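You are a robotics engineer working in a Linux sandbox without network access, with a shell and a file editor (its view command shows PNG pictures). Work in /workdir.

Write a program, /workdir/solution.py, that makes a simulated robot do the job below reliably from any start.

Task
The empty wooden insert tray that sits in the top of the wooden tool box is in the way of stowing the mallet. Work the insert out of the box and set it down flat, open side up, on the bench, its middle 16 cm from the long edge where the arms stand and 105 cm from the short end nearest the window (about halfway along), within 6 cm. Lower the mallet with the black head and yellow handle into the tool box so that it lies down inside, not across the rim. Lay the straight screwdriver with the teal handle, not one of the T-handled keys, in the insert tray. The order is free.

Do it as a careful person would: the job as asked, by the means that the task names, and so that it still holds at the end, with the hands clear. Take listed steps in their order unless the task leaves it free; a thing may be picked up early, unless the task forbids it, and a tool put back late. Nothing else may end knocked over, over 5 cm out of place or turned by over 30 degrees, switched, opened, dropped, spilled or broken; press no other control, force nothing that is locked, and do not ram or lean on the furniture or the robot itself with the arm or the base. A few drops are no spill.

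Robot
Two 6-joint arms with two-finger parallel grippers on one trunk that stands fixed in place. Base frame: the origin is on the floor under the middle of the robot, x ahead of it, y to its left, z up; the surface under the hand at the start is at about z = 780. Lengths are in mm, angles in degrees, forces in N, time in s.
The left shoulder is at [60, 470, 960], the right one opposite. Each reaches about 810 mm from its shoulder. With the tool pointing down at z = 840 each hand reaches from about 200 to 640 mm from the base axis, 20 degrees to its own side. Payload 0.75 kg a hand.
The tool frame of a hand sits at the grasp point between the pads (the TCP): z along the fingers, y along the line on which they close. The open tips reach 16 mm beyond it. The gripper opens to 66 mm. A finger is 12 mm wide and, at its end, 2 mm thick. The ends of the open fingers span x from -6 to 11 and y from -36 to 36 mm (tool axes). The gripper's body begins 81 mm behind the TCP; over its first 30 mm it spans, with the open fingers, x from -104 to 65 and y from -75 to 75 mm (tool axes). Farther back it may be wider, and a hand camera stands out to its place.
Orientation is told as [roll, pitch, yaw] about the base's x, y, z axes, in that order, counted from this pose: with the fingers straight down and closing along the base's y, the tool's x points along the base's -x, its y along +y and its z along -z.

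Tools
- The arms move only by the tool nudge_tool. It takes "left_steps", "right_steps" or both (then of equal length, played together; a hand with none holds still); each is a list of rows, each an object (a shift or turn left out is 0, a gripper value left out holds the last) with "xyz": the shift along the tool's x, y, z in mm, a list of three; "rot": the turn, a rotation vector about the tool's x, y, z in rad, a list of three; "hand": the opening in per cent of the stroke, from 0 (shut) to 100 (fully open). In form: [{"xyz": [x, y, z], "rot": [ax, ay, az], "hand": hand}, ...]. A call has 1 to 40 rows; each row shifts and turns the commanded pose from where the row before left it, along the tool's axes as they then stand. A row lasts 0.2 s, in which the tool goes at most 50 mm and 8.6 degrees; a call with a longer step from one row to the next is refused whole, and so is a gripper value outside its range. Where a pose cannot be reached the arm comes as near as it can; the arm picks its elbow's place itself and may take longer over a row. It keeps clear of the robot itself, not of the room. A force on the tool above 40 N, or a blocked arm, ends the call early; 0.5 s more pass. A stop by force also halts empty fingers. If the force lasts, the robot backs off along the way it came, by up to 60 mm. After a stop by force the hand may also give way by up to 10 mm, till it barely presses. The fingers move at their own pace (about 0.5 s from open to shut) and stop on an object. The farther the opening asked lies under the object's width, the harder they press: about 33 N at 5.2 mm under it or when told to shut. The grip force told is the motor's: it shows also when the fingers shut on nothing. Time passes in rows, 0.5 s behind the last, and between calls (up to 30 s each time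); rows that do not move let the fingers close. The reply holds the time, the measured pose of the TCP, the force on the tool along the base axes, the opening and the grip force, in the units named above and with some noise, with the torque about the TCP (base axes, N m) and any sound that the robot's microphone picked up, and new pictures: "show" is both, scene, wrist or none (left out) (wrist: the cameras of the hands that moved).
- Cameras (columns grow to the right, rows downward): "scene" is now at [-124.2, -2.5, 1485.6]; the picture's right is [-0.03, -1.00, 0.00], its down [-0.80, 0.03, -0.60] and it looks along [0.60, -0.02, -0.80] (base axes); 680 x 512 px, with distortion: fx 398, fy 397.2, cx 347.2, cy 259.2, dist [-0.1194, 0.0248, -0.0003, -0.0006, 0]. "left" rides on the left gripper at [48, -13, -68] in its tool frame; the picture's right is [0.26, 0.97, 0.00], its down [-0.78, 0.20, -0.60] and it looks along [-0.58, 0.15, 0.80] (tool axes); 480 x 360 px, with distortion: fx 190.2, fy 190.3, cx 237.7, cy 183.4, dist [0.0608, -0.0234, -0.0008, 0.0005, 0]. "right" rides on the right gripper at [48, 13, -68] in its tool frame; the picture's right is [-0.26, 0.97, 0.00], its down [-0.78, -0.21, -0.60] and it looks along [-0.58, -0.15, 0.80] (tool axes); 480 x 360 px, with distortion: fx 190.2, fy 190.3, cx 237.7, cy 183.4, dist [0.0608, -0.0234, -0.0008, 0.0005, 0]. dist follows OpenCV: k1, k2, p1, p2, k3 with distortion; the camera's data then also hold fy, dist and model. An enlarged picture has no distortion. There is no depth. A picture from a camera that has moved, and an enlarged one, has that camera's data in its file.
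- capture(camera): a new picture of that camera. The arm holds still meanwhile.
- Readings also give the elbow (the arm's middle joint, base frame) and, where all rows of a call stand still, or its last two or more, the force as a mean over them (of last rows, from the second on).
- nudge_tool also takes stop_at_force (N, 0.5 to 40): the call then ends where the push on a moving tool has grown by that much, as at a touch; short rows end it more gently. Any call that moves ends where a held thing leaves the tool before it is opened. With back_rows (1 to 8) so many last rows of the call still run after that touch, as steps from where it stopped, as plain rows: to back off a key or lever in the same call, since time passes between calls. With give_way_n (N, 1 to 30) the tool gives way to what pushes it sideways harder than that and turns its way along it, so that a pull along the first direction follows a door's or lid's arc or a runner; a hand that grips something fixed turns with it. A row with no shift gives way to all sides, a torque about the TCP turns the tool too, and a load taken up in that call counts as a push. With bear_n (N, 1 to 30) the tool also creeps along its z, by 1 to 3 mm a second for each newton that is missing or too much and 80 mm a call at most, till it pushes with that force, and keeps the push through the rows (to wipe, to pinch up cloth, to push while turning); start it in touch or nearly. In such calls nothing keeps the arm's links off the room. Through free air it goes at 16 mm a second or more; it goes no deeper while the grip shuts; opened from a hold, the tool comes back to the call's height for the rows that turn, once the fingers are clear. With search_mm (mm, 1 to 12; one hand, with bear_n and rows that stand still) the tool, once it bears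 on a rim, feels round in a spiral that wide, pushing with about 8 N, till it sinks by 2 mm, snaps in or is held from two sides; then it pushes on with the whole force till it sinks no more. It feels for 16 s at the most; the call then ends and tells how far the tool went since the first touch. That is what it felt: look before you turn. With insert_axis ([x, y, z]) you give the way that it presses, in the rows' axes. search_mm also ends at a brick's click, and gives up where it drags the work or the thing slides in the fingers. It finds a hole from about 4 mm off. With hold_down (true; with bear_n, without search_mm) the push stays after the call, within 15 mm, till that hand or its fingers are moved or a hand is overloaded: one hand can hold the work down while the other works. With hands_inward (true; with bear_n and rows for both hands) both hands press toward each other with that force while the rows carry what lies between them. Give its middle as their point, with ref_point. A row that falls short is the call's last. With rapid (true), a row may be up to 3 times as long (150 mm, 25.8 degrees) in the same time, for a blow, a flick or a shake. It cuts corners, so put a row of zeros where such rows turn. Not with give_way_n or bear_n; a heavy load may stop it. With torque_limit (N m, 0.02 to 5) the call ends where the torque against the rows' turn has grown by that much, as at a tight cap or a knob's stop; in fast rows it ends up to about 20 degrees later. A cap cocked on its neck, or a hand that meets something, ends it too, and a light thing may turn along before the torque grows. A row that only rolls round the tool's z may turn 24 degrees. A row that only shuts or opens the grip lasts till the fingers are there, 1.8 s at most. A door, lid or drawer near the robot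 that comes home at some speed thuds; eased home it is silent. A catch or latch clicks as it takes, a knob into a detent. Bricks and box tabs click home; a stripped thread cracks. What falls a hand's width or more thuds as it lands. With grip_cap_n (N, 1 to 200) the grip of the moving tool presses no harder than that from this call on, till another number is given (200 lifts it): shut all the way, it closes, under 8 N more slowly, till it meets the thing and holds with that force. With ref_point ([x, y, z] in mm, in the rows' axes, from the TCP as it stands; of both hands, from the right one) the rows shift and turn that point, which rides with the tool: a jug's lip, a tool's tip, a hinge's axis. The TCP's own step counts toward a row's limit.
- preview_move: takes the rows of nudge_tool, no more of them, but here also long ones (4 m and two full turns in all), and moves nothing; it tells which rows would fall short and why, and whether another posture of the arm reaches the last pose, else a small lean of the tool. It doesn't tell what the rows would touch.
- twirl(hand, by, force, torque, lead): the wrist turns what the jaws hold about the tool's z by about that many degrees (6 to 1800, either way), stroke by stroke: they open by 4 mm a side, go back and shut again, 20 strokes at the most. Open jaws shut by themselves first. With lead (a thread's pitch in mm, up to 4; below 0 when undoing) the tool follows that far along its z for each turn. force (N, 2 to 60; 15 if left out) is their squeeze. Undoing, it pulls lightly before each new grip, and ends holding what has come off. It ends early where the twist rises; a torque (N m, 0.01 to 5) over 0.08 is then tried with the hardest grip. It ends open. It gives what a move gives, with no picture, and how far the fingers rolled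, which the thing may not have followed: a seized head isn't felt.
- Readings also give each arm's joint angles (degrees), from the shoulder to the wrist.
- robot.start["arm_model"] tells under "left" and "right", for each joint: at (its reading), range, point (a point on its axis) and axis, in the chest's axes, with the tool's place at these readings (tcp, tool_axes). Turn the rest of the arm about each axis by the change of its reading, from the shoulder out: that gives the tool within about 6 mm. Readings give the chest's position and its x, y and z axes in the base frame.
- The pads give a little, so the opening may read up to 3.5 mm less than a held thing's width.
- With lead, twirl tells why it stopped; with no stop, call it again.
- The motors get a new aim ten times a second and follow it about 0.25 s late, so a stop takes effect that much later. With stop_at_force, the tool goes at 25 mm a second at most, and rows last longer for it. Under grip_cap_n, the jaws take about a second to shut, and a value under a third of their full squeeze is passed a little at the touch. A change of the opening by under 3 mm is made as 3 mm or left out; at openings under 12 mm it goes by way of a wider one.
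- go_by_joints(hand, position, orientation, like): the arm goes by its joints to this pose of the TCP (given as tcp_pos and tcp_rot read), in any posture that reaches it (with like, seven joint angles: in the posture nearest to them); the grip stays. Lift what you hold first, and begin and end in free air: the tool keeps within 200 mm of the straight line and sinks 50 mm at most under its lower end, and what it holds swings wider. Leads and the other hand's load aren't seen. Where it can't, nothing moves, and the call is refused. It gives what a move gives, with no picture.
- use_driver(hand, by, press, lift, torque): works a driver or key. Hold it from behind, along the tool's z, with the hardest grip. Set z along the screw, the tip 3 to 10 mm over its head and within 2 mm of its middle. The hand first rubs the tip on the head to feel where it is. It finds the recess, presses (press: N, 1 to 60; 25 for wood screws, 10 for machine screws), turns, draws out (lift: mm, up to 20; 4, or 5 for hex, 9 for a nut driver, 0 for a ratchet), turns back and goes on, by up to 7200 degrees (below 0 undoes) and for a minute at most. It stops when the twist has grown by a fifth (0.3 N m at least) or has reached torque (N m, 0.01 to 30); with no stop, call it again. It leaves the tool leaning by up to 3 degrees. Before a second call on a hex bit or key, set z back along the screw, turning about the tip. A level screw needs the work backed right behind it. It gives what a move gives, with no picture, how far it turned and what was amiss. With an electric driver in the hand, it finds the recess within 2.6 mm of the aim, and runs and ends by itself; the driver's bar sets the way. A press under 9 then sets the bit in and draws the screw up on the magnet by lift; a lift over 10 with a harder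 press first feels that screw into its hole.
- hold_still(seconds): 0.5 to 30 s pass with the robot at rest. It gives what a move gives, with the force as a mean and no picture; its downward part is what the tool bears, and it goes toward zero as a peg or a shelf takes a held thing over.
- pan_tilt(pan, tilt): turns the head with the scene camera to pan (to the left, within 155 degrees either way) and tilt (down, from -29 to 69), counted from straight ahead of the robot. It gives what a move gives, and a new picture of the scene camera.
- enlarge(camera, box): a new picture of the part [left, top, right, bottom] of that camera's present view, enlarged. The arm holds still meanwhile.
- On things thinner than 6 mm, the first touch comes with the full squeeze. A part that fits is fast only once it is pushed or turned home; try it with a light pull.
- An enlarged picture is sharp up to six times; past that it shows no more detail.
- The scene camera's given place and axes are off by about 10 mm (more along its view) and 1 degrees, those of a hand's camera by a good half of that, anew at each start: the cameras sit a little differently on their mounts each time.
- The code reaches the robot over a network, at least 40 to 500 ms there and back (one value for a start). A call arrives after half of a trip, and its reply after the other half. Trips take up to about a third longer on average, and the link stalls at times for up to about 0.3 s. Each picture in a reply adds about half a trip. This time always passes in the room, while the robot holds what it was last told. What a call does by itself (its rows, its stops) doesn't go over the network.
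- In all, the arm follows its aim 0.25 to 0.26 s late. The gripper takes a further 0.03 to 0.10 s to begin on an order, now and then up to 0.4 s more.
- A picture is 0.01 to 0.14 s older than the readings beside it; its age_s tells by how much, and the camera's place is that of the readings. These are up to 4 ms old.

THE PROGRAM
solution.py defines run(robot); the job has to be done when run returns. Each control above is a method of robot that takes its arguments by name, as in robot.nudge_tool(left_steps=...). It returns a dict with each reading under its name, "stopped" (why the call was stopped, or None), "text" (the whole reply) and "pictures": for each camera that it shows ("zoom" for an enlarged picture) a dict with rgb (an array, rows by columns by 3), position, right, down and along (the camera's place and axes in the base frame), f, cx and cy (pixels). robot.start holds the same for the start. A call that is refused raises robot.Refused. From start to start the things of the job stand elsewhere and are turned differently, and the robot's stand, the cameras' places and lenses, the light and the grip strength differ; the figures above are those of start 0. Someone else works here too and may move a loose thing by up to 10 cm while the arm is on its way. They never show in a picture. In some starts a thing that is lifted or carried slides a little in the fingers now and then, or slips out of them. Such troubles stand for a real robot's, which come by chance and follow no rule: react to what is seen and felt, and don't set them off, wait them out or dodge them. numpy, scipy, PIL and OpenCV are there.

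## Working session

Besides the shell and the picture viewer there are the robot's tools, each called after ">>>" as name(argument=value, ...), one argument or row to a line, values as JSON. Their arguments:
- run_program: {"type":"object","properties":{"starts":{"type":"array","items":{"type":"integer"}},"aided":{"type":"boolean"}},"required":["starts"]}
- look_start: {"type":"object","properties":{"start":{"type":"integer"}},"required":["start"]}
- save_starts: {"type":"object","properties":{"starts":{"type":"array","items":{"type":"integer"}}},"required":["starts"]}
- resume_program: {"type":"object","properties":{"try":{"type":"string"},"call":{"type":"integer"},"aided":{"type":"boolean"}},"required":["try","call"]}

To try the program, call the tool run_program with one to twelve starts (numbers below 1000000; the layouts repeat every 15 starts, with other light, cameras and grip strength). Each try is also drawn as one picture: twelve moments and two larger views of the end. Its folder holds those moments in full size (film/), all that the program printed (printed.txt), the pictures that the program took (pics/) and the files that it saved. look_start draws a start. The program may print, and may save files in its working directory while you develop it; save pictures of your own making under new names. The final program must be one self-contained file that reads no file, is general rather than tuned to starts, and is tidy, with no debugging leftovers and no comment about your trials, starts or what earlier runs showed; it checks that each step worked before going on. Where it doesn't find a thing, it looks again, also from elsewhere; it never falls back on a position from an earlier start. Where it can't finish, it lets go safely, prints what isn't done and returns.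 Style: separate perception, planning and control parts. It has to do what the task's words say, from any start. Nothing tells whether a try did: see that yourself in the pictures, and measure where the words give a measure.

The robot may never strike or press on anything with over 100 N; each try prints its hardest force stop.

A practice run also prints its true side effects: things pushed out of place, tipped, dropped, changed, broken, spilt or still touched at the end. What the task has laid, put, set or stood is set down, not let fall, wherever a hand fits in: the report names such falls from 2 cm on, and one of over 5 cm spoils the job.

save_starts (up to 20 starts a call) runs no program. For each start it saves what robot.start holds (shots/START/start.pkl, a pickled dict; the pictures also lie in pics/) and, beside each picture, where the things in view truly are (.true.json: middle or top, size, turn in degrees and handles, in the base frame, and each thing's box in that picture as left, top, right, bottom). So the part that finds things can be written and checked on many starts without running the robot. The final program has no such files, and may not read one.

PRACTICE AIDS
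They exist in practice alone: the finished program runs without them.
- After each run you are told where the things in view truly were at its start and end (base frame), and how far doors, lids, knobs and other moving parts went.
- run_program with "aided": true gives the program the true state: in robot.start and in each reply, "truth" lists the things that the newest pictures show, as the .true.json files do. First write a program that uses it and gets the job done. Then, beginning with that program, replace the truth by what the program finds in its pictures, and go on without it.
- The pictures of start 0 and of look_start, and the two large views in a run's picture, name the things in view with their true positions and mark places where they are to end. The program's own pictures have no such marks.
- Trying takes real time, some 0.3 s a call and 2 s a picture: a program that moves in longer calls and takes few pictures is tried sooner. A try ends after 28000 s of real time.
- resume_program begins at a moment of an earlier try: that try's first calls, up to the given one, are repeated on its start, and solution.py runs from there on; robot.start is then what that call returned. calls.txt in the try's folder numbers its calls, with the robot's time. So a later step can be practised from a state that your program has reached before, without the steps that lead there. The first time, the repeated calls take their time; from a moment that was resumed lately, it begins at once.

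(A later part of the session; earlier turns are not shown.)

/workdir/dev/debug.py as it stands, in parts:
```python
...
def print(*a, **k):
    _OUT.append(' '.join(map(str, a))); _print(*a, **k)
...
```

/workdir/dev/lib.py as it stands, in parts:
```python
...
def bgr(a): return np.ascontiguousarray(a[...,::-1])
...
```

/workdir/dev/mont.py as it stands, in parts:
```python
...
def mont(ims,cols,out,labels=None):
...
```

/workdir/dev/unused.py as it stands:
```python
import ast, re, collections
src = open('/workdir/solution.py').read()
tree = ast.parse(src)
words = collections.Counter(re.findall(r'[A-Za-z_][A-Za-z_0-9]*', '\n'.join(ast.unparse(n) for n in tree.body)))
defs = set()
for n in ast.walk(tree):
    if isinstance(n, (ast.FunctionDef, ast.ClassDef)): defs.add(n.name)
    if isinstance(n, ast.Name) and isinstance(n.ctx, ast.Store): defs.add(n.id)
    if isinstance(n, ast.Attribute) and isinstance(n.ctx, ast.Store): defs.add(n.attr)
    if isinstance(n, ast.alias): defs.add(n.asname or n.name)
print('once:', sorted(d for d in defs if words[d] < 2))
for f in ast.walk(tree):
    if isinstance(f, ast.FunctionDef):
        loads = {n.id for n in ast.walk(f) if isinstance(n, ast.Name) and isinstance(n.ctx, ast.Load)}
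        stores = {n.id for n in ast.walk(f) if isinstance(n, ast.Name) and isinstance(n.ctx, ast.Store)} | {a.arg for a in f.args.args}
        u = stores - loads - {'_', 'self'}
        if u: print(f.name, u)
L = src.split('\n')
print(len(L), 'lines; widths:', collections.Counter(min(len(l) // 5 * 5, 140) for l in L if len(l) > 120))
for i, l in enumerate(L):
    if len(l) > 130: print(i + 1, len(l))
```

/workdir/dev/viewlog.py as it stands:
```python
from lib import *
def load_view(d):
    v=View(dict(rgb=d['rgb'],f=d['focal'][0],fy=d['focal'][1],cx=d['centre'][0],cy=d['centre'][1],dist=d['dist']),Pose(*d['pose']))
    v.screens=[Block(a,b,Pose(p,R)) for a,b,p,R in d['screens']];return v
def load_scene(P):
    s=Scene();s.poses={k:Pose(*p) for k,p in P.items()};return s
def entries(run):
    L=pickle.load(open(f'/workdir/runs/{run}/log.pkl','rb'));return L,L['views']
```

>>> run_program(
  starts=[600,601,602,603,604,607],
)

```text
start 600: the program ran to its end; ended at 269 s after 119 calls; force stops 0; side effects: none; picture: runs/060_start600/film.png
truly, at the start (base frame, mm): tool tray middle [340.0, 69.0, 942.0], turned -90.0 degrees; stone workbench top [800.0, 340.0, 780.0], turned -90.0 degrees; rubber mallet middle [480.0, -365.0, 809.0], turned 20.0 degrees; wooden tool box middle [347.0, -20.0, 869.0], turned -90.0 degrees; teal screwdriver middle [492.0, 334.0, 789.0], turned 89.0 degrees; tool tray top [340.0, 69.0, 934.0], turned -90.0 degrees; adjustable spanner middle [259.0, -85.0, 798.0], turned -89.0 degrees; long red screwdriver middle [435.0, -78.0, 800.0], turned -91.0 degrees; 13 mm spanner middle [394.0, 34.0, 794.0], turned -78.0 degrees
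truly, at the end (base frame, mm): tool tray middle [318.0, 322.0, 794.0], turned -179.0 degrees; stone workbench top [800.0, 340.0, 780.0], turned -90.0 degrees; rubber mallet middle [480.0, -365.0, 809.0], turned 20.0 degrees; wooden tool box middle [347.0, -20.0, 869.0], turned -90.0 degrees; teal screwdriver middle [492.0, 334.0, 789.0], turned 89.0 degrees; tool tray top [318.0, 322.0, 786.0], turned -179.0 degrees; clutch rotor middle [425.0, 725.0, 840.0], turned to -0.0 degrees (shut 0.0, open 360.0); primer bulb middle [395.0, 788.0, 873.0], slid to -0.0 (shut 0.0, open 6.0); stripped engine middle [451.0, 747.0, 844.0], turned -90.0 degrees; choke lever middle [437.0, 821.0, 893.0], turned to 0.0 degrees (shut 0.0, open 60.0); spark plug middle [508.0, -558.0, 791.0], turned -78.0 degrees; short T-spanner middle [544.0, 560.0, 786.0], turned 18.0 degrees; spark plug middle [547.0, -568.0, 790.0], turned -107.0 degrees; steel parts tray middle [540.0, -590.0, 791.0], turned -86.0 degrees
truly, parts that move: clutch rotor turns from 0 (shut) to 360 (open) degrees: -0 at the start, -0 to -0 on the way, -0 at the end; primer bulb slides from 0 (shut) to 6 (open) mm: -0 at the start, -0 to -0 on the way, -0 at the end; choke lever turns from 0 (shut) to 60 (open) degrees: 0 at the start, 0 to 0 on the way, 0 at the end; clutch drum turns from 0 (shut) to 360 (open) degrees: 0 at the start, 0 to 0 on the way, 0 at the end
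DROP at share 0.08 aside 12.6: [14.1, 51.8, 201.5] [1.4, 1.3, 0.8]
Trying again: the tray has slipped out.
Not done: practice ended early.

start 601: the program ran to its end; ended at 251 s after 108 calls; force stops 0; side effects: none; picture: runs/060_start601/film.png
truly, at the start (base frame, mm): tool tray middle [390.0, 69.0, 942.0], turned -90.0 degrees; stone workbench top [850.0, 340.0, 780.0], turned -90.0 degrees; rubber mallet middle [711.0, -275.0, 809.0], turned -140.0 degrees; wooden tool box middle [397.0, -20.0, 869.0], turned -90.0 degrees; teal screwdriver middle [588.0, 289.0, 789.0], turned 91.0 degrees; tool tray top [390.0, 69.0, 934.0], turned -90.0 degrees; adjustable spanner middle [309.0, -85.0, 798.0], turned -89.0 degrees; long T-handle hex key middle [374.0, 50.0, 795.0], turned -96.0 degrees; 13 mm spanner middle [444.0, 34.0, 794.0], turned -78.0 degrees; long red screwdriver middle [485.0, -78.0, 800.0], turned -91.0 degrees
truly, at the end (base frame, mm): tool tray middle [393.0, 333.0, 794.0], turned -90.0 degrees; stone workbench top [850.0, 340.0, 780.0], turned -90.0 degrees; rubber mallet middle [711.0, -275.0, 809.0], turned -140.0 degrees; wooden tool box middle [397.0, -20.0, 869.0], turned -90.0 degrees; teal screwdriver middle [588.0, 289.0, 789.0], turned 91.0 degrees; tool tray top [393.0, 333.0, 786.0], turned -90.0 degrees; clutch rotor middle [475.0, 725.0, 840.0], turned to -0.0 degrees (shut 0.0, open 360.0); primer bulb middle [445.0, 788.0, 873.0], slid to -0.0 (shut 0.0, open 6.0); stripped engine middle [501.0, 747.0, 844.0], turned -90.0 degrees; choke lever middle [487.0, 821.0, 893.0], turned to 0.0 degrees (shut 0.0, open 60.0); spark plug middle [558.0, -558.0, 791.0], turned -78.0 degrees
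truly, parts that move: clutch rotor turns from 0 (shut) to 360 (open) degrees: -0 at the start, -0 to -0 on the way, -0 at the end; primer bulb slides from 0 (shut) to 6 (open) mm: -0 at the start, -0 to -0 on the way, -0 at the end; choke lever turns from 0 (shut) to 60 (open) degrees: 0 at the start, 0 to 0 on the way, 0 at the end; clutch drum turns from 0 (shut) to 360 (open) degrees: 0 at the start, 0 to 0 on the way, 0 at the end; clutch rotor turns from 0 (shut) to 360 (open) degrees: -0 at the start, -0 to -0 on the way, -0 at the end; clutch rotor turns from 0 (shut) to 360 (open) degrees: 0 at the start, 0 to 0 on the way, 0 at the end
DROP at share 0.10 aside 14.9: [18.8, 57.6, 210.3] [2.0, 1.9, 0.6]
Trying again: the tray has slipped out.
Not done: practice ended early.

start 602: the program ran to its end; ended at 301 s after 110 calls; force stops 0; side effects: none; picture: runs/060_start602/film.png
truly, at the start (base frame, mm): tool tray middle [390.0, 119.0, 942.0], turned -90.0 degrees; stone workbench top [850.0, 390.0, 780.0], turned -90.0 degrees; rubber mallet middle [598.0, -301.0, 809.0], turned -2.0 degrees; wooden tool box middle [397.0, 30.0, 869.0], turned -90.0 degrees; teal screwdriver middle [646.0, 316.0, 789.0], turned 168.0 degrees; tool tray top [390.0, 119.0, 934.0], turned -90.0 degrees; 13 mm spanner middle [444.0, 84.0, 794.0], turned -78.0 degrees; adjustable spanner middle [309.0, -35.0, 798.0], turned -89.0 degrees; long red screwdriver middle [485.0, -28.0, 800.0], turned -91.0 degrees; spark plug middle [558.0, -508.0, 791.0], turned -78.0 degrees
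truly, at the end (base frame, mm): tool tray middle [389.0, 35.0, 818.0], turned -90.0 degrees; stone workbench top [850.0, 390.0, 780.0], turned -90.0 degrees; rubber mallet middle [598.0, -301.0, 809.0], turned -2.0 degrees; wooden tool box middle [397.0, 30.0, 869.0], turned -90.0 degrees; teal screwdriver middle [646.0, 316.0, 789.0], turned 168.0 degrees; tool tray top [390.0, 35.0, 810.0], turned -90.0 degrees; clutch rotor middle [475.0, 775.0, 840.0], turned to -0.0 degrees (shut 0.0, open 360.0); primer bulb middle [445.0, 838.0, 873.0], slid to -0.0 (shut 0.0, open 6.0)
truly, parts that move: clutch rotor turns from 0 (shut) to 360 (open) degrees: -0 at the start, -0 to -0 on the way, -0 at the end; primer bulb slides from 0 (shut) to 6 (open) mm: -0 at the start, -0 to -0 on the way, -0 at the end; clutch drum turns from 0 (shut) to 360 (open) degrees: 0 at the start, 0 to 0 on the way, 0 at the end
DROP at share 0.07 aside 13.2: [11.3, 52.9, 205.4] [0.1, 1.0, 0.1]
Trying again: the tray has slipped out.
Not done: the insert tray is not in its place on the bench; the mallet does not lie in the tool box; the screwdriver does not lie in the tray.

start 603: the program ran to its end; ended at 347 s after 134 calls; force stops 0; side effects: none; picture: runs/060_start603/film.png
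truly, at the start (base frame, mm): tool tray middle [340.0, 69.0, 942.0], turned -90.0 degrees; stone workbench top [800.0, 340.0, 780.0], turned -90.0 degrees; rubber mallet middle [561.0, -301.0, 809.0], turned -177.0 degrees; wooden tool box middle [347.0, -20.0, 869.0], turned -90.0 degrees; teal screwdriver middle [621.0, 245.0, 789.0], turned -6.0 degrees; tool tray top [340.0, 69.0, 934.0], turned -90.0 degrees; adjustable spanner middle [259.0, -85.0, 798.0], turned -89.0 degrees; long T-handle hex key middle [324.0, 50.0, 795.0], turned -96.0 degrees; 13 mm spanner middle [394.0, 34.0, 794.0], turned -78.0 degrees; long red screwdriver middle [435.0, -78.0, 800.0], turned -91.0 degrees
truly, at the end (base frame, mm): tool tray middle [342.0, 324.0, 794.0], turned -90.0 degrees; stone workbench top [800.0, 340.0, 780.0], turned -90.0 degrees; rubber mallet middle [561.0, -301.0, 809.0], turned -177.0 degrees; wooden tool box middle [347.0, -20.0, 869.0], turned -90.0 degrees; teal screwdriver middle [621.0, 245.0, 789.0], turned -6.0 degrees; tool tray top [342.0, 324.0, 786.0], turned -90.0 degrees; clutch rotor middle [425.0, 725.0, 840.0], turned to -0.0 degrees (shut 0.0, open 360.0); primer bulb middle [395.0, 788.0, 873.0], slid to -0.0 (shut 0.0, open 6.0); stripped engine middle [451.0, 747.0, 844.0], turned -90.0 degrees; spark plug middle [508.0, -558.0, 791.0], turned -78.0 degrees; choke lever middle [437.0, 821.0, 893.0], turned to 0.0 degrees (shut 0.0, open 60.0); spark plug middle [547.0, -568.0, 790.0], turned -107.0 degrees; steel parts tray middle [540.0, -590.0, 791.0], turned -86.0 degrees; short T-spanner middle [544.0, 560.0, 786.0], turned 18.0 degrees
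truly, parts that move: clutch rotor turns from 0 (shut) to 360 (open) degrees: -0 at the start, -0 to -0 on the way, -0 at the end; primer bulb slides from 0 (shut) to 6 (open) mm: -0 at the start, -0 to -0 on the way, -0 at the end; choke lever turns from 0 (shut) to 60 (open) degrees: 0 at the start, 0 to 0 on the way, 0 at the end; clutch drum turns from 0 (shut) to 360 (open) degrees: 0 at the start, 0 to 0 on the way, 0 at the end
DROP at share 0.06 aside -12.4: [-10.7, 43.6, 202.7] [0.8, 1.0, 0.4]
Trying again: the tray has slipped out.
Trying again: the tray has slipped out.
Not done: practice ended early.

start 604: the program ran to its end; ended at 714 s after 269 calls; force stops 0; side effects: tool tray was dropped, not set down; picture: runs/060_start604/film.png
truly, at the start (base frame, mm): tool tray middle [440.0, 119.0, 942.0], turned -90.0 degrees; stone workbench top [900.0, 390.0, 780.0], turned -90.0 degrees; rubber mallet middle [675.0, -311.0, 809.0], turned 168.0 degrees; wooden tool box middle [447.0, 30.0, 869.0], turned -90.0 degrees; teal screwdriver middle [652.0, 361.0, 789.0], turned 90.0 degrees; tool tray top [440.0, 119.0, 934.0], turned -90.0 degrees; 13 mm spanner middle [494.0, 84.0, 794.0], turned -78.0 degrees; adjustable spanner middle [359.0, -35.0, 798.0], turned -89.0 degrees; long red screwdriver middle [535.0, -28.0, 800.0], turned -91.0 degrees
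truly, at the end (base frame, mm): tool tray middle [460.0, 396.0, 794.0], turned 179.0 degrees; stone workbench top [900.0, 390.0, 780.0], turned -90.0 degrees; rubber mallet middle [675.0, -311.0, 809.0], turned 168.0 degrees; wooden tool box middle [447.0, 30.0, 869.0], turned -90.0 degrees; teal screwdriver middle [653.0, 360.0, 789.0], turned 90.0 degrees; tool tray top [460.0, 396.0, 786.0], turned 179.0 degrees
truly, parts that move: clutch drum turns from 0 (shut) to 360 (open) degrees: 0 at the start, 0 to 0 on the way, 0 at the end; clutch rotor turns from 0 (shut) to 360 (open) degrees: -0 at the start, -0 to -0 on the way, -0 at the end
DROP at share 0.06 aside 15.2: [12.8, 36.1, 215.2] [4.7, 0.7, 0.3]
Trying again: the tray has slipped out.
Trying again: the tray has slipped out.
Trying again: the tray has slipped out.
Trying again: the tray has slipped out.
Not done: practice ended early.

start 607: the program ran to its end; ended at 220 s after 106 calls; force stops 0; side effects: none; picture: runs/060_start607/film.png
truly, at the start (base frame, mm): tool tray middle [440.0, 69.0, 942.0], turned -90.0 degrees; stone workbench top [900.0, 340.0, 780.0], turned -90.0 degrees; rubber mallet middle [570.0, -310.0, 809.0], turned -177.0 degrees; wooden tool box middle [447.0, -20.0, 869.0], turned -90.0 degrees; teal screwdriver middle [636.0, 349.0, 789.0], turned 68.0 degrees; tool tray top [440.0, 69.0, 934.0], turned -90.0 degrees; adjustable spanner middle [359.0, -85.0, 798.0], turned -89.0 degrees; long T-handle hex key middle [424.0, 50.0, 795.0], turned -96.0 degrees; 13 mm spanner middle [494.0, 34.0, 794.0], turned -78.0 degrees; long red screwdriver middle [535.0, -78.0, 800.0], turned -91.0 degrees
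truly, at the end (base frame, mm): tool tray middle [432.0, 332.0, 794.0], turned -90.0 degrees; stone workbench top [900.0, 340.0, 780.0], turned -90.0 degrees; rubber mallet middle [570.0, -310.0, 809.0], turned -177.0 degrees; wooden tool box middle [447.0, -20.0, 869.0], turned -90.0 degrees; teal screwdriver middle [636.0, 349.0, 789.0], turned 68.0 degrees; tool tray top [432.0, 332.0, 786.0], turned -90.0 degrees; primer bulb middle [495.0, 787.0, 873.0], slid to -0.0 (shut 0.0, open 6.0); clutch rotor middle [525.0, 725.0, 840.0], turned to -0.0 degrees (shut 0.0, open 360.0)
truly, parts that move: primer bulb slides from 0 (shut) to 6 (open) mm: -0 at the start, -0 to -0 on the way, -0 at the end; clutch rotor turns from 0 (shut) to 360 (open) degrees: -0 at the start, -0 to -0 on the way, -0 at the end; clutch drum turns from 0 (shut) to 360 (open) degrees: 0 at the start, 0 to 0 on the way, 0 at the end
DROP at share 0.12 aside 12.6: [8.8, 96.7, 209.9] [2.0, 2.6, 0.2]
Trying again: the tray has slipped out.
Trying again: the tray has slipped out.
Not done: practice ended early.
```

```bash
cd /workdir; for s in 600 601 602 603 604 607; do echo "== $s"; sed -n '/DROP at/,$p' runs/060_start$s/dbg.txt | cut -c1-130 | grep -E "locate tray|pick |held tray|Trying|STOP.*(left the|limit)|route tray" | head -42; done
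```

```text
== 600
Trying again: the tray has slipped out.
[57] locate tray True [338. 29.6 804.1] 0.4 (6s)
[62] locate tray True [337.6 29.5 804.4] 0.4 (8s)
[62] pick r tray_pull 0.41 [362. -65.1 831.8] x-179 t17>178 (3s)
[65] locate tray True [337.9 29.6 804.3] 0.7 (8s)
[76] locate tray True [336.8 -16.9 804.4] 0.8 (7s)
[81] locate tray True [336.8 -16.1 804.2] 0.7 (7s)
[81] pick l tray_pick 1.04 [358.6 79.6 828.9] x-179 t18>177 (2s)
[85] locate tray True [337.1 -15.8 804. ] 0.4 (8s)
[96] held tray [-1.3 3.9 3.9 2.1 3. -0.1] tilt 30.8
[102] held tray [-3.2 0.7 1.9 3.1 -1.7 0.4] tilt 35.9
[104] held tray [ 0.7 -4.9 -17.2 -3.7 8.4 -1. ] tilt 26.0
[104] route tray [[383, 129, 1074], [383, 129, 1074], [381, 277, 1074], [380, 424, 1074], [380, 424, 1074], [380, 424, 1074], [399
[107] held tray [ 5.5 4.2 -2.7 1.5 -6.9 0.1] tilt 8.6
[115] locate tray True [315.4 319.9 780. ] -88.0
[117] locate tray True [314.9 319.4 780. ] -88.2
== 601
Trying again: the tray has slipped out.
[53] locate tray True [401.2 38.7 870.4] 0.2 (7s)
[58] locate tray True [409.4 39.2 864.5] -0.2 (8s)
[58] pick r tray_pull 0.39 [442.6 -55.6 923.3] x180 t35>179
[61] locate tray True [409.8 39.1 864.1] -0.0 (8s)
[73] locate tray True [399.3 -12.1 870. ] 0.7 (7s)
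[78] locate tray True [399.9 -12.1 869.6] 0.7 (7s)
[78] pick l tray_pick 0.54 [408.8 82. 906.5] x-179 t22>-173
[82] locate tray True [404.4 -12.3 864.9] 0.1 (7s)
[94] held tray [-1.7 0.8 -7.9 -0.7 3.7 0.1] tilt 34.4
[96] held tray [ 7.3 -3.6 0.4 2.9 -4.1 1. ] tilt 42.2
[96] route tray [[406, 133, 1100], [406, 133, 1100], [405, 283, 1100], [405, 434, 1100], [405, 434, 1100], [405, 434, 1100], [410,
[98] held tray [-4.6 5.5 -4. -0.4 -2.8 -1.8] tilt 3.4
[104] locate tray True [386.8 335.1 780. ] 1.0
[106] locate tray True [386.7 333.1 780. ] 0.2
== 602
Trying again: the tray has slipped out.
[57] locate tray True [383.7 87.9 805.8] -1.1 (6s)
[62] locate tray True [383.5 87.9 805.8] -1.1 (7s)
[62] pick r tray_pull 0.58 [425. -8. 833.4] x179 t25>180
[67] locate tray True [383.6 88.1 805.4] -1.0 (7s)
[78] locate tray True [382.3 33.4 805.5] -0.4 (6s)
[83] locate tray True [382.3 33.4 805.5] -0.5 (7s)
[88] locate tray True [382.5 33.5 805.4] -0.5 (7s)
[101] locate tray True [382.9 33.4 806.1] -0.6 (8s)
== 603
Trying again: the tray has slipped out.
[59] locate tray True [337.3 12.5 835.1] -1.0 (6s)
[64] locate tray True [337.2 12.6 834.7] -1.0 (7s)
[64] pick r tray_pull 0.37 [345. -81.9 859.6] x180 t11>173
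[67] locate tray True [336.7 12.6 834.8] -0.9 (7s)
[78] locate tray True [335.7 -23.5 837.7] -1.2 (6s)
[83] locate tray True [335.5 -23.5 837.6] -1.1 (7s)
[83] pick l tray_pick 0.84 [319.3 72.5 866.3] x-1 t14>7 (2s)
[87] locate tray True [335. -23.6 837.8] -1.0 (7s)
[96] held tray [-1.4 -0. -6.5 0.2 -1.9 -0.3] tilt 32.5
[98] held tray [ 0.8 -0.4 -1.1 1. 0.1 -0.3] tilt 34.6
[104] held tray [ 3.6 1.2 2.1 0.5 -0.8 1.3] tilt 33.2
[106] held tray [-0.6 -1.2 -2.1 -0.9 3.7 0.1] tilt 37.3
[106] route tray [[316, 132, 1089], [316, 132, 1089], [317, 277, 1089], [317, 423, 1089], [317, 423, 1089], [317, 423, 1089], [318
[107] STOP row 34 (left hand): the held thing left the tool; the commanded pose is now the measured one
Trying again: the tray has slipped out.
[111] locate tray True [338.3 324.8 780. ] -1.4 (4s)
[113] pick l tray_pick 0.00 [343.6 419.7 803. ] x179 t0>-180
[116] locate tray True [338.4 324.8 780. ] -1.4 (6s)
[124] held tray [ 4.5 1.9 -8. 2.6 -0.3 0.7] tilt 2.7
[130] locate tray True [345.2 324.7 780. ] 0.9
[132] locate tray True [345.1 322. 780. ] 0.0
== 604
Trying again: the tray has slipped out.
[56] locate tray True [455.2 71.2 866.6] 0.0 (6s)
[61] locate tray True [455. 71.2 866.7] 0.1 (8s)
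[61] pick r tray_pull 0.70 [463.3 -23.2 903.3] x180 t32>178
[65] locate tray True [455.6 71.5 866.8] 0.5 (8s)
[76] locate tray True [455.5 35.2 866.8] 0.3 (6s)
[81] locate tray True [456.4 35.2 866.6] 0.4 (9s)
[81] pick l tray_pick 0.76 [456.4 130.6 892.4] x-180 t27>178
[84] locate tray True [456.7 35.9 865.8] 0.2 (8s)
[93] STOP row 4 (left hand): the held thing left the tool; the commanded pose is now the measured one
Trying again: the tray has slipped out.
[98] locate tray True [453.4 56.1 869.5] 0.6 (6s)
[103] locate tray True [453.6 56.1 869.3] 0.6 (7s)
[103] pick l tray_pull 1.04 [480.2 151.7 913.7] x-179 t35>179 (3s)
[103] pick r tray_pull 0.54 [464.6 -38.5 904.3] x-179 t35>179
[107] locate tray True [454. 56.2 869.2] 0.6 (8s)
[118] locate tray True [452.5 37.4 868.7] 0.5 (6s)
[123] locate tray True [452.7 37.5 868.5] 0.3 (7s)
[123] pick l tray_pick 0.80 [453.1 132.8 894.4] x-180 t30>179
[126] locate tray True [453.3 38.2 867.8] 0.1 (7s)
[137] held tray [-2.7 -0.7 -4.4 0.1 -3.2 -0.6] tilt 38.8
[139] held tray [ 6.2 1.7 -1.8 0.2 -6.1 0.4] tilt 41.1
[139] route tray [[460, 186, 1083], [460, 186, 1088], [459, 332, 1088], [459, 477, 1088], [459, 477, 1083], [459, 477, 1083], [460
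[140] STOP row 7 (left hand): the held thing left the tool; the commanded pose is now the measured one
Trying again: the tray has slipped out.
[144] locate tray True [488.4 192.6 957.5] 9.5 (6s)
[148] locate tray True [488.5 192.5 957.4] 9.4 (7s)
[148] pick l tray_pull 0.08 [473.8 286.3 981.6] x-171 t19>-170
[148] pick r tray_pull 0.91 [392. 109.4 976.6] x99 t50>-80
[151] locate tray True [489.4 192.7 956.9] 9.4 (7s)
[163] locate tray True [439.2 82.5 928. ] 0.2 (5s)
[168] locate tray True [452.1 80.7 837.9] 1.6 (6s)
[173] locate tray True [448.6 82.1 850.1] 0.3 (6s)
[186] locate tray True [447.2 81.6 852.9] 0.1 (6s)
[194] pick l tray_pick 0.95 [511.5 94. 944.1] x72 t48>145
[197] locate tray True [447.1 81.7 853.2] -0.2 (6s)
[210] held tray [-3.5 4.5 -2.5 0.9 2.5 -0.3] tilt 40.4
[212] held tray [ 1.7 0.8 -5.4 0.9 -1.2 0.6] tilt 43.8
[212] route tray [[513, 99, 1167], [489, 119, 1191], [505, 399, 1051], [555, 391, 875]]
[213] STOP row 18 (left hand): the held thing left the tool; the commanded pose is now the measured one
Trying again: the tray has slipped out.
[217] locate tray True [691.6 324.3 780. ] -92.0 (5s)
== 607
Trying again: the tray has slipped out.
[56] locate tray True [446.3 73.2 959.2] -0.2 (7s)
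[61] locate tray True [447.9 73.6 958.4] 0.0 (6s)
[61] pick l tray_pick 0.11 [339.2 77.7 982. ] x-90 t11>86
[65] locate tray True [448. 73.3 958.2] -0.2 (7s)
[74] held tray [-2.5 -2.7 -7.4 0.1 2.4 -0.6] tilt 3.0
[74] route tray [[329, 75, 999], [329, 75, 1019], [329, 206, 1019], [329, 338, 1019], [329, 338, 999], [329, 338, 999], [327, 337,
[75] STOP row 26 (left hand): the held thing left the tool; the commanded pose is now the measured one
Trying again: the tray has slipped out.
[79] locate tray True [427.7 327.6 780. ] -1.7 (5s)
[81] pick l tray_pick 0.04 [433.5 422.5 803. ] x178 t0>-180
[84] locate tray True [427.8 327.7 780. ] -1.7 (6s)
[93] held tray [ 2. 1.4 -6.1 1.7 -0.1 0.4] tilt 1.9
[93] route tray [[434, 423, 840], [434, 423, 866], [434, 424, 866], [434, 426, 866], [434, 426, 866]]
[95] held tray [ 1.2 -0.1 -1.1 0. -0.2 0. ] tilt 0.5
[102] locate tray True [428.4 331. 780. ] 0.1
[104] locate tray True [428.1 328.7 780. ] -0.7
```

```bash
cd /workdir; sed -n '/^\[212\] route/,$p' runs/060_start604/dbg.txt | cut -c1-170 | grep -v -E "locate (mallet|screw)|viewpoint|changed l" | head -60; echo; sed -n '/DROP at/,$p' runs/060_start603/dbg.txt | cut -c1-170 | sed -n '/^\[106\]/,/^\[110\]/p'
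```

```text
[212] route tray [[513, 99, 1167], [489, 119, 1191], [505, 399, 1051], [555, 391, 875]]
[213] STOP row 18 (left hand): the held thing left the tool; the commanded pose is now the measured one
[215] move1 l [ 504.7 374.3 1132.5] x81 t29>96 off [ 0.3 -0.6 -1.3] 0.4 lead [ 3.1 0.5 -2.3] F [-21. -2. -12.] w 27.0
Trying again: the tray has slipped out.
[216] move1 l [ 299.9 520.1 1150.2] x180 t0>-180 off [ 0.4 -3.1 -1. ] 1.0 lead [-3.2 2.9 1.5] F [13. 3. 9.] w 27.0
[217] locate tray True [691.6 324.3 780. ] -92.0 (5s)
[223] move1 l [591.2 327.7 980. ] x-133 t20>165 off [-0.9 1.9 0.6] 1.0 lead [ 4.8 0.2 -4. ] F [-20. 5. -4.] w 66.0
[226] move1 l [591.2 327.7 980. ] x165 t20>165 off [-0.7 1. -6.4] 0.9 lead [-1.4 1. 14.2] F [20. -5. 0.] w 66.0
[229] move1 l [591.2 327.7 980. ] x27 t20>165 off [ 2.7 -2. 3.6] 0.8 lead [ 0.5 2. 16.6] F [-3. -1. -9.] w 66.0
[232] move1 l [591.2 327.7 980. ] x27 t20>165 off [-1.4 -0.8 -1. ] 0.4 lead [-2.3 3.7 5.5] F [16. -5. 2.] w 66.0
[234] move1 l [ 299.9 520.1 1150.2] x180 t0>-180 off [2.3 0.9 2.1] 0.8 lead [-2.4 1.8 6.4] F [ 3. 0. -8.] w 66.0
[236] move1 r [ 523.5 -345.7 980. ] x-105 t0>-180 off [ 0.8 -0.3 -8.4] 1.9 lead [8.1 3. 6.8] F [-19. -6. -5.] w 65.7
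[237] hand r [-1.9 -7.2 0.8] [1.6 0.3 4.1]
[238] move1 r [ 299.9 -519.9 1150.2] x180 t0>-180 off [ 1.5 -1.8 0.8] 1.0 lead [ 3.2 2.9 15.4] F [ 1. -0. -9.] w 65.7
[240] move1 l [591.2 327.7 980. ] x103 t20>165 off [-1.6 2. -4.4] 1.6 lead [ 2.8 -1.1 -3.2] F [-18. 6. -4.] w 66.0
[241] pick l tray_pick 0.27 [693.3 433.3 805.1] x178 t35>178
[243] move1 l [661.8 434.4 850.1] x178 t35>178 off [-2.8 -2.4 -3.1] 1.0 lead [ 1.7 2.6 -2.2] F [-18. 1. 4.] w 66.0
[244] hand l [-5.5 0. 2.7] [ 2.1 1.6 -0.6]
[244] locate tray True [692.6 324.4 780. ] -92.0 (6s)
[247] move1 l [673.7 434.1 834.6] x178 t35>178 off [ 0.6 -0.5 -1.3] 0.4 lead [ 1.4 4.2 -1.8] F [-19. -1. 5.] w 40.0
[252] feel 6.4 l [694.3 433.4 805.1] x178 t35>178 off [ 6. 1.7 12.2] 1.6 lead [ -5.2 2.2 -16.4] F [-19. 2. 8.] w 40.0
[253] touch [700.4 435. 817.2] F [-20. 2. 9.]
[254] jaws 0 -> 5.9 F [-1. 0. 10.] grip 22.7 dz -9.4
[256] move1 l [694.3 433.4 850.1] x178 t35>178 off [-0.8 -0.6 -0.5] 0.3 lead [ 8.4 1.4 36. ] F [ 2. -0. -12.] w 5.9
[257] held tray [ 1.9 -1.9 -7.2 4.8 3.2 -0.3] tilt 5.6
[257] route tray [[694, 433, 851], [693, 433, 910], [645, 436, 1002], [639, 436, 1044], [554, 382, 1033], [557, 382, 866]] (3s)
[258] move5 l [557.5 381.9 865.9] x93 t30>85 off [ 0.6 1.8 12.2] 1.0 lead [-1.2 -0.4 -4.4] F [4. 1. 3.] w 5.9
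[259] held tray [-3.9 -1.1 6.1 -8.4 -3.1 1.5] tilt 8.5
[260] move1 l [552.3 381.4 866. ] x89 t39>89 off [ 0.3 -3.8 0.5] 0.7 lead [-1.8 3.1 -3.8] F [4. 0. 3.] w 5.9
[262] feel -4.3 l [552.3 381.4 806. ] x89 t39>89 off [ 0.3 -0.6 -4.4] 1.4 lead [-1.7 3.5 -6.1] F [2. 0. 5.] w 5.9
[264] move1 l [552.3 381.4 866. ] x89 t39>89 off [ 3.2 0.6 -2.7] 0.3 lead [ 4. 3.3 18.1] F [-1. 0. -9.] w 26.8
[265] hand l [-2.5 0.5 -5.9] [ 1.8 -0.5 -0.8]
[265] locate tray True [458.1 397. 780. ] -90.2
[266] move2 l [ 299.9 520.1 1150.2] x180 t0>-180 off [ 0.7 -0.2 3.8] 1.5 lead [-1.3 2.9 8.1] F [ 2. -1. -9.] w 26.8
[267] locate tray True [456.4 396.5 780. ] -91.2
Not done: practice ended early.

[106] held tray [-0.6 -1.2 -2.1 -0.9 3.7 0.1] tilt 37.3
[106] route tray [[316, 132, 1089], [316, 132, 1089], [317, 277, 1089], [317, 423, 1089], [317, 423, 1089], [317, 423, 1089], [318, 422, 1089], [319, 422, 1089], [319, 42
[107] STOP row 34 (left hand): the held thing left the tool; the commanded pose is now the measured one
[109] move1 l [ 313.1 423.3 1029.5] x-1 t11>166 off [ 1.1 -0.1 -2.8] 0.1 lead [ 0.4 -0.6 7.9] F [ 4. 2. -8.] w 27.1
Trying again: the tray has slipped out.
[110] move2 l [ 300. 519.8 1150. ] x180 t0>-180 off [ 0.5 -0.5 2.9] 0.7 lead [0.9 0.6 0.7] F [ -8. -3. -11.] w 27.1
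```

```bash
cd /workdir/dev; cat > t110.py <<'EOF'
from viewlog import *
L,V=entries('060_start604')
ims=[]
for i in (257,259,265):
    c,k,r=L['log'][i-1]
    ims.append(bgr(r['pictures']['left']['rgb']));ims.append(cv2.resize(bgr(r['pictures']['scene']['rgb'][110:290,90:330]),(480,360),interpolation=cv2.INTER_CUBIC))
mont([ims[i] for i in (0,2,4,1,3,5)],3,'/workdir/view/m.png')
for i in range(255,266):
    c,k,r=L['log'][i-1];print(i,len(k.get('left_steps',[])),{a:b for a,b in k.items() if 'steps' not in a},r['left_tcp_pos'],r['left_tcp_rot'],r['left_force'],r['left_torque'],r['left_gripper_width'],[l for l in r['text'].split('\n') if 'sound' in l.lower() or 'thud' in l.lower()])
for i,(c,k,r) in enumerate(L['log'],1):
    t=[l for l in r['text'].split('\n') if 'sound' in l.lower() or 'thud' in l.lower()]
    if t: print(i,t)
EOF
python t110.py
```

```text
255 4 {} [696.1, 434.8, 841.0] [-1.4, -34.8, -1.3] [-0.3, 0.6, -12.6] [0.32, -0.43, 0.0] 5.9 []
256 1 {} [699.0, 432.4, 859.0] [-2.7, -36.2, 0.0] [2.4, -0.5, -11.6] [0.35, -0.35, 0.06] 5.9 []
257 1 {'show': 'both'} [699.3, 432.4, 860.0] [-2.8, -36.3, 0.0] [3.8, -0.7, -11.5] [0.36, -0.33, 0.0] 5.9 []
258 36 {} [563.6, 383.9, 887.5] [-0.8, -32.4, -88.0] [4.4, 1.1, 3.4] [-0.01, 0.06, -0.2] 5.9 []
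259 1 {'show': 'both'} [563.7, 383.9, 886.7] [-0.8, -32.4, -88.1] [3.0, 0.7, 2.8] [0.0, 0.03, -0.22] 5.9 []
260 2 {} [558.1, 378.0, 875.9] [2.6, -40.4, -92.7] [3.9, 0.1, 2.6] [-0.09, 0.07, -0.26] 5.9 []
261 2 {} [556.6, 379.0, 868.2] [2.7, -40.6, -92.7] [1.7, 0.2, 2.1] [-0.07, 0.03, -0.28] 5.9 []
262 12 {'stop_at_force': 12.0} [558.1, 381.2, 811.0] [1.0, -40.9, -90.1] [1.6, 0.0, 4.6] [-0.11, 0.61, -0.31] 5.9 []
263 2 {} [558.3, 381.5, 809.4] [1.4, -40.8, -90.5] [3.4, 0.1, 4.1] [-0.14, 0.29, -0.26] 26.8 []
264 5 {} [561.0, 382.4, 872.7] [2.5, -40.5, -91.8] [-0.8, 0.1, -9.3] [0.01, -0.33, 0.25] 26.8 []
265 1 {'show': 'both'} [561.0, 382.4, 873.2] [2.5, -40.5, -91.9] [-1.9, -0.4, -8.9] [0.03, -0.35, 0.29] 26.8 []
50 ['heard: thud']
213 ['heard: thud']
```

View /workdir/view/m.png

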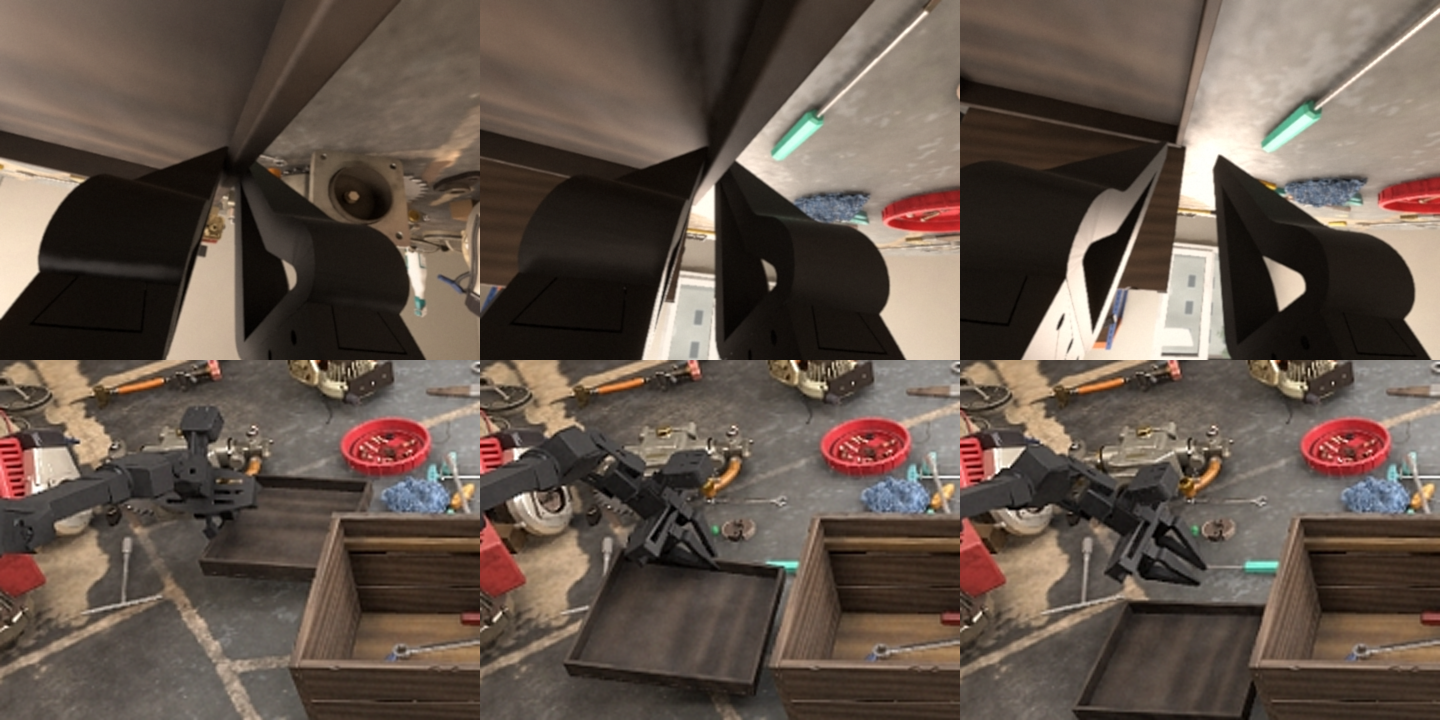

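```bash
cd /workdir/dev; sed -n 70,120p ../src/25_robot_shape.py; sed -n 1,74p ../src/50_kinematics.py
```

```text
    def as_read(self, points, turns):
        facing = self.facing(points, turns)
        return points - facing @ self.offset, facing @ self.twist.T @ facing.swapaxes(-1, -2) @ turns

    def correct(self, reply, tool):
        """Takes note that the tool truly had this pose at those readings. Such errors turn with the arm's plane."""
        read = read_pose(reply, self.side)
        facing = self.facing(read.p, read.R)
        self.offset, self.twist = (tool.p - read.p) @ facing, facing.T @ tool.R @ read.R.T @ facing

    def fingers(self, reply):
        return placed(finger_blocks(self.opening(reply)), self.tool(reply))

    def links(self, reply):
        tool, elbow = self.tool(reply), np.array(reply[self.side + "_elbow"])
        wrist = tool.apply((0, 0, -self.hand))
        return placed(PALM_BLOCKS, tool) + [bar(self.shoulder, elbow, 60), Block(elbow - 75, elbow + 75),
                                            bar(elbow, wrist, 28), bar(wrist + 0.4 * (elbow - wrist), wrist, 42)]

    def joints(self, points, turns):
        """Joint angles and elbows for read tool poses, with the elbow up, and how much reach is to spare."""
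        d = points - self.hand * turns[:, :, 2] - self.shoulder
        span = np.linalg.norm(d, axis=1)
        longest = self.upper + self.fore
        s = np.clip(span, 100, longest - 0.01)
        way = np.arctan2(d[:, 1], d[:, 0])
        lean = np.arccos(d[:, 2] / span) - np.arccos((self.upper ** 2 + s ** 2 - self.fore ** 2) / (2 * self.upper * s))
        bend = np.arccos((s ** 2 - self.upper ** 2 - self.fore ** 2) / (2 * self.upper * self.fore))
        elbows = self.shoulder + self.upper * np.c_[np.sin(lean) * np.cos(way), np.sin(lean) * np.sin(way), np.cos(lean)]
        M = Rotation.from_euler("ZY", np.c_[way, lean + bend]).as_matrix().transpose(0, 2, 1) @ turns
        angles = np.degrees(np.c_[self.sense * way, lean - self.crook, bend + self.crook,
                                  self.sense * np.unwrap(np.arctan2(M[:, 1, 2], M[:, 0, 2])),
                                  np.arccos(np.clip(M[:, 2, 2], -1, 1)),
                                  self.sense * np.unwrap(np.arctan2(M[:, 2, 1], -M[:, 2, 0]))])
        return angles, elbows, np.minimum(longest - span, np.hypot(d[:, 0], d[:, 1]) - 100)

    def posture(self, track):
        """Elbows, wrists, spare reach (mm) and spare joint travel (degrees) along a track."""
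        angles, elbows, spare = self.joints(*self.as_read(track.p + self.SAG * UP, track.R))
        travel = np.minimum(angles - self.limits[:, 0], self.limits[:, 1] - angles).min(axis=1)
        return elbows, track.p - self.hand * track.R[:, :, 2], spare, np.minimum(travel, angles[:, 4] - 12)

    def swung(self, pose, shoulder, elbow):
        """A read tool pose with the shoulder leant and the elbow bent further by those angles."""
        axis = np.cross(UP, pose.apply((0, 0, -self.hand)) - self.shoulder)
        for pivot, angle in ((self.joints(pose.p[None], pose.R[None])[1][0], elbow), (self.shoulder, shoulder)):
            pose = Pose(pivot, turn(axis, angle)) @ pose.shifted(-pivot)
        return pose


# ----------------------------------------------------------------------------
# Planning: reach, clearance and routes
# ----------------------------------------------------------------------------

AMPLE_REACH, LIFTING_REACH = 75.0, 125.0  # reach to spare, in general and for lifting the mallet


class Track:
    """Tool poses at short steps along straight legs through the given poses."""

    def __init__(self, poses, mm=20.0, degrees=8.0):
        points, turns = [poses[0].p[None]], [poses[0].R[None]]
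        for a, b in zip(poses, poses[1:]):
            spin = Rotation.from_matrix(a.R.T @ b.R).as_rotvec()
            count = int(np.ceil(max(np.linalg.norm(b.p - a.p) / mm, np.degrees(np.linalg.norm(spin)) / degrees, 1e-6)))
            shares = np.arange(1, count + 1)[:, None] / count
            points.append(a.p + shares * (b.p - a.p))
            turns.append(a.R @ Rotation.from_rotvec(shares * spin).as_matrix())
        self.p, self.R = np.concatenate(points), np.concatenate(turns)

    def poses(self):
        return [Pose(p, R) for p, R in zip(self.p, self.R)]

    def carry(self, points):
        return points @ self.R.transpose(0, 2, 1) + self.p[:, None]


class Room:
    """Tells how much room an arm has along a track: 1 is ample, 0 is touching or out of reach.

    Walls are kept clear of by everything. Fingers and load may touch the close blocks, and the rest
    of the arm may come nearer to these than to walls.
    """

    AMPLE_GAP, AMPLE_TRAVEL = 25.0, 10.0
    PALM = skin(PALM_BLOCKS, 22)
    FOREARM_SHARES = np.linspace(0, 1, 11)[:, None]
    FOREARM_RADII = np.array([40, 40, 40, 40, 38, 26, 26, 26, 50, 55, 55])

    def __init__(self, model, walls, close=(), opening=STROKE, load=None, ample_reach=AMPLE_REACH):
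        self.model, self.walls, self.close, self.ample_reach = model, list(walls), list(close), ample_reach
        self.soft = skin(finger_blocks(opening), 25)
        if load is not None:
            self.soft = np.concatenate([self.soft, load])

    def reach(self, track):
        _, _, spare, travel = self.model.posture(track)
        return np.minimum(spare / self.ample_reach, travel / self.AMPLE_TRAVEL)

    def gap(self, track):
        elbows, wrists, _, _ = self.model.posture(track)
        forearm = wrists[:, None] + self.FOREARM_SHARES * (elbows - wrists)[:, None]
        palm = track.carry(self.PALM)
        hand = np.concatenate([palm, track.carry(self.soft)], axis=1)
        return np.min([self.nearest(self.walls, hand), 2 * self.nearest(self.close, palm),
                       self.nearest(self.walls + self.close, forearm, self.FOREARM_RADII)], axis=0)

    @staticmethod
    def nearest(blocks, points, radii=0.0):
        gap = np.full(len(points), 100.0)
        middle = points.mean(axis=1)
        extent = np.linalg.norm(points - middle[:, None], axis=2).max(axis=1) + np.max(radii)
        for block in blocks:
            near = block.distance(middle) - extent < np.minimum(gap, 50)
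            if near.any():
                gap[near] = np.minimum(gap[near], (block.distance(points[near]) - radii).min(axis=1))
        return gap

    def ease(self, poses, wanted=-np.inf):
        """The least room on the way through the poses; an upper bound of it once it falls below wanted."""
        track = Track(poses)
        reach = min(1.0, self.reach(track).min())
        return reach if reach <= max(wanted, 0) else reach * min(1.0, self.gap(track).min() / self.AMPLE_GAP)
```

```bash
cd /workdir && sh dev/build.sh final && python dev/unused.py; wc solution.py; md5sum solution.py; ls backup; cat dev/build.sh; ls src
```

```text
once: ['__matmul__']
2560 lines; widths: Counter({125: 34, 120: 19})
  2559  15529 129700 solution.py
1c584fdc840190f0ae3d0007bf88ceba  solution.py
solution_experiment_tip.py
solution_final_a.py
src_023
src_025pre
src_030
src_032
src_034
src_036
src_038
src_040
src_flip_wip
cd /workdir; if [ "$1" = final ]; then cat src/*.py > solution.py; else cat src/*.py dev/debug.py > solution.py; fi; python -c "import solution"
00_head.py
10_geometry.py
20_things.py
25_robot_shape.py
30_camera.py
32_cases.py
34_tools.py
36_observer.py
50_kinematics.py
60_grasps.py
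70_control.py
80_job.py
```

```bash
cd /workdir && cp solution.py backup/solution_final_b.py && cp -r src backup/src_final_b && sed -n 1,60p solution.py
```

```text
"""Clears the insert tray out of the tool box, stows the mallet in the box and lays the screwdriver in the tray.

The file goes from models of the things and the robot over perception, planning and control to the job itself.
Lengths are in mm and angles in degrees; poses are in the base frame unless told otherwise.
"""

import contextlib
import copy
import itertools
from collections.abc import Callable
from dataclasses import dataclass, replace
from functools import cached_property

import cv2
import numpy as np
from scipy.sparse.csgraph import dijkstra
from scipy.spatial.transform import Rotation


# ----------------------------------------------------------------------------
# Geometry
# ----------------------------------------------------------------------------

UP = np.array([0.0, 0.0, 1.0])
TOOL_DOWN = np.diag([-1.0, 1.0, -1.0])


def unit(v):
    v = np.asarray(v, float)
    return v / np.linalg.norm(v, axis=-1, keepdims=True)


def turn(axis, degrees):
    """Rotation matrix about an axis."""
    return Rotation.from_rotvec(unit(axis) * np.radians(degrees)).as_matrix()


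def heading(v):
    """Direction of a vector seen from above, in degrees."""
    return float(np.degrees(np.arctan2(v[1], v[0])))


def direction(degrees):
    return np.array([np.cos(np.radians(degrees)), np.sin(np.radians(degrees)), 0.0])


def wrap(degrees, period=360.0):
    return (degrees + period / 2) % period - period / 2


class Pose:
    """A rigid placement: position p and rotation matrix R."""

    def __init__(self, p=(0, 0, 0), R=None):
        self.p = np.array(p, float)
        self.R = np.eye(3) if R is None else np.array(R, float)

    @staticmethod
    def flat(x, y, z, yaw):
        return Pose((x, y, z), turn(UP, yaw))
```

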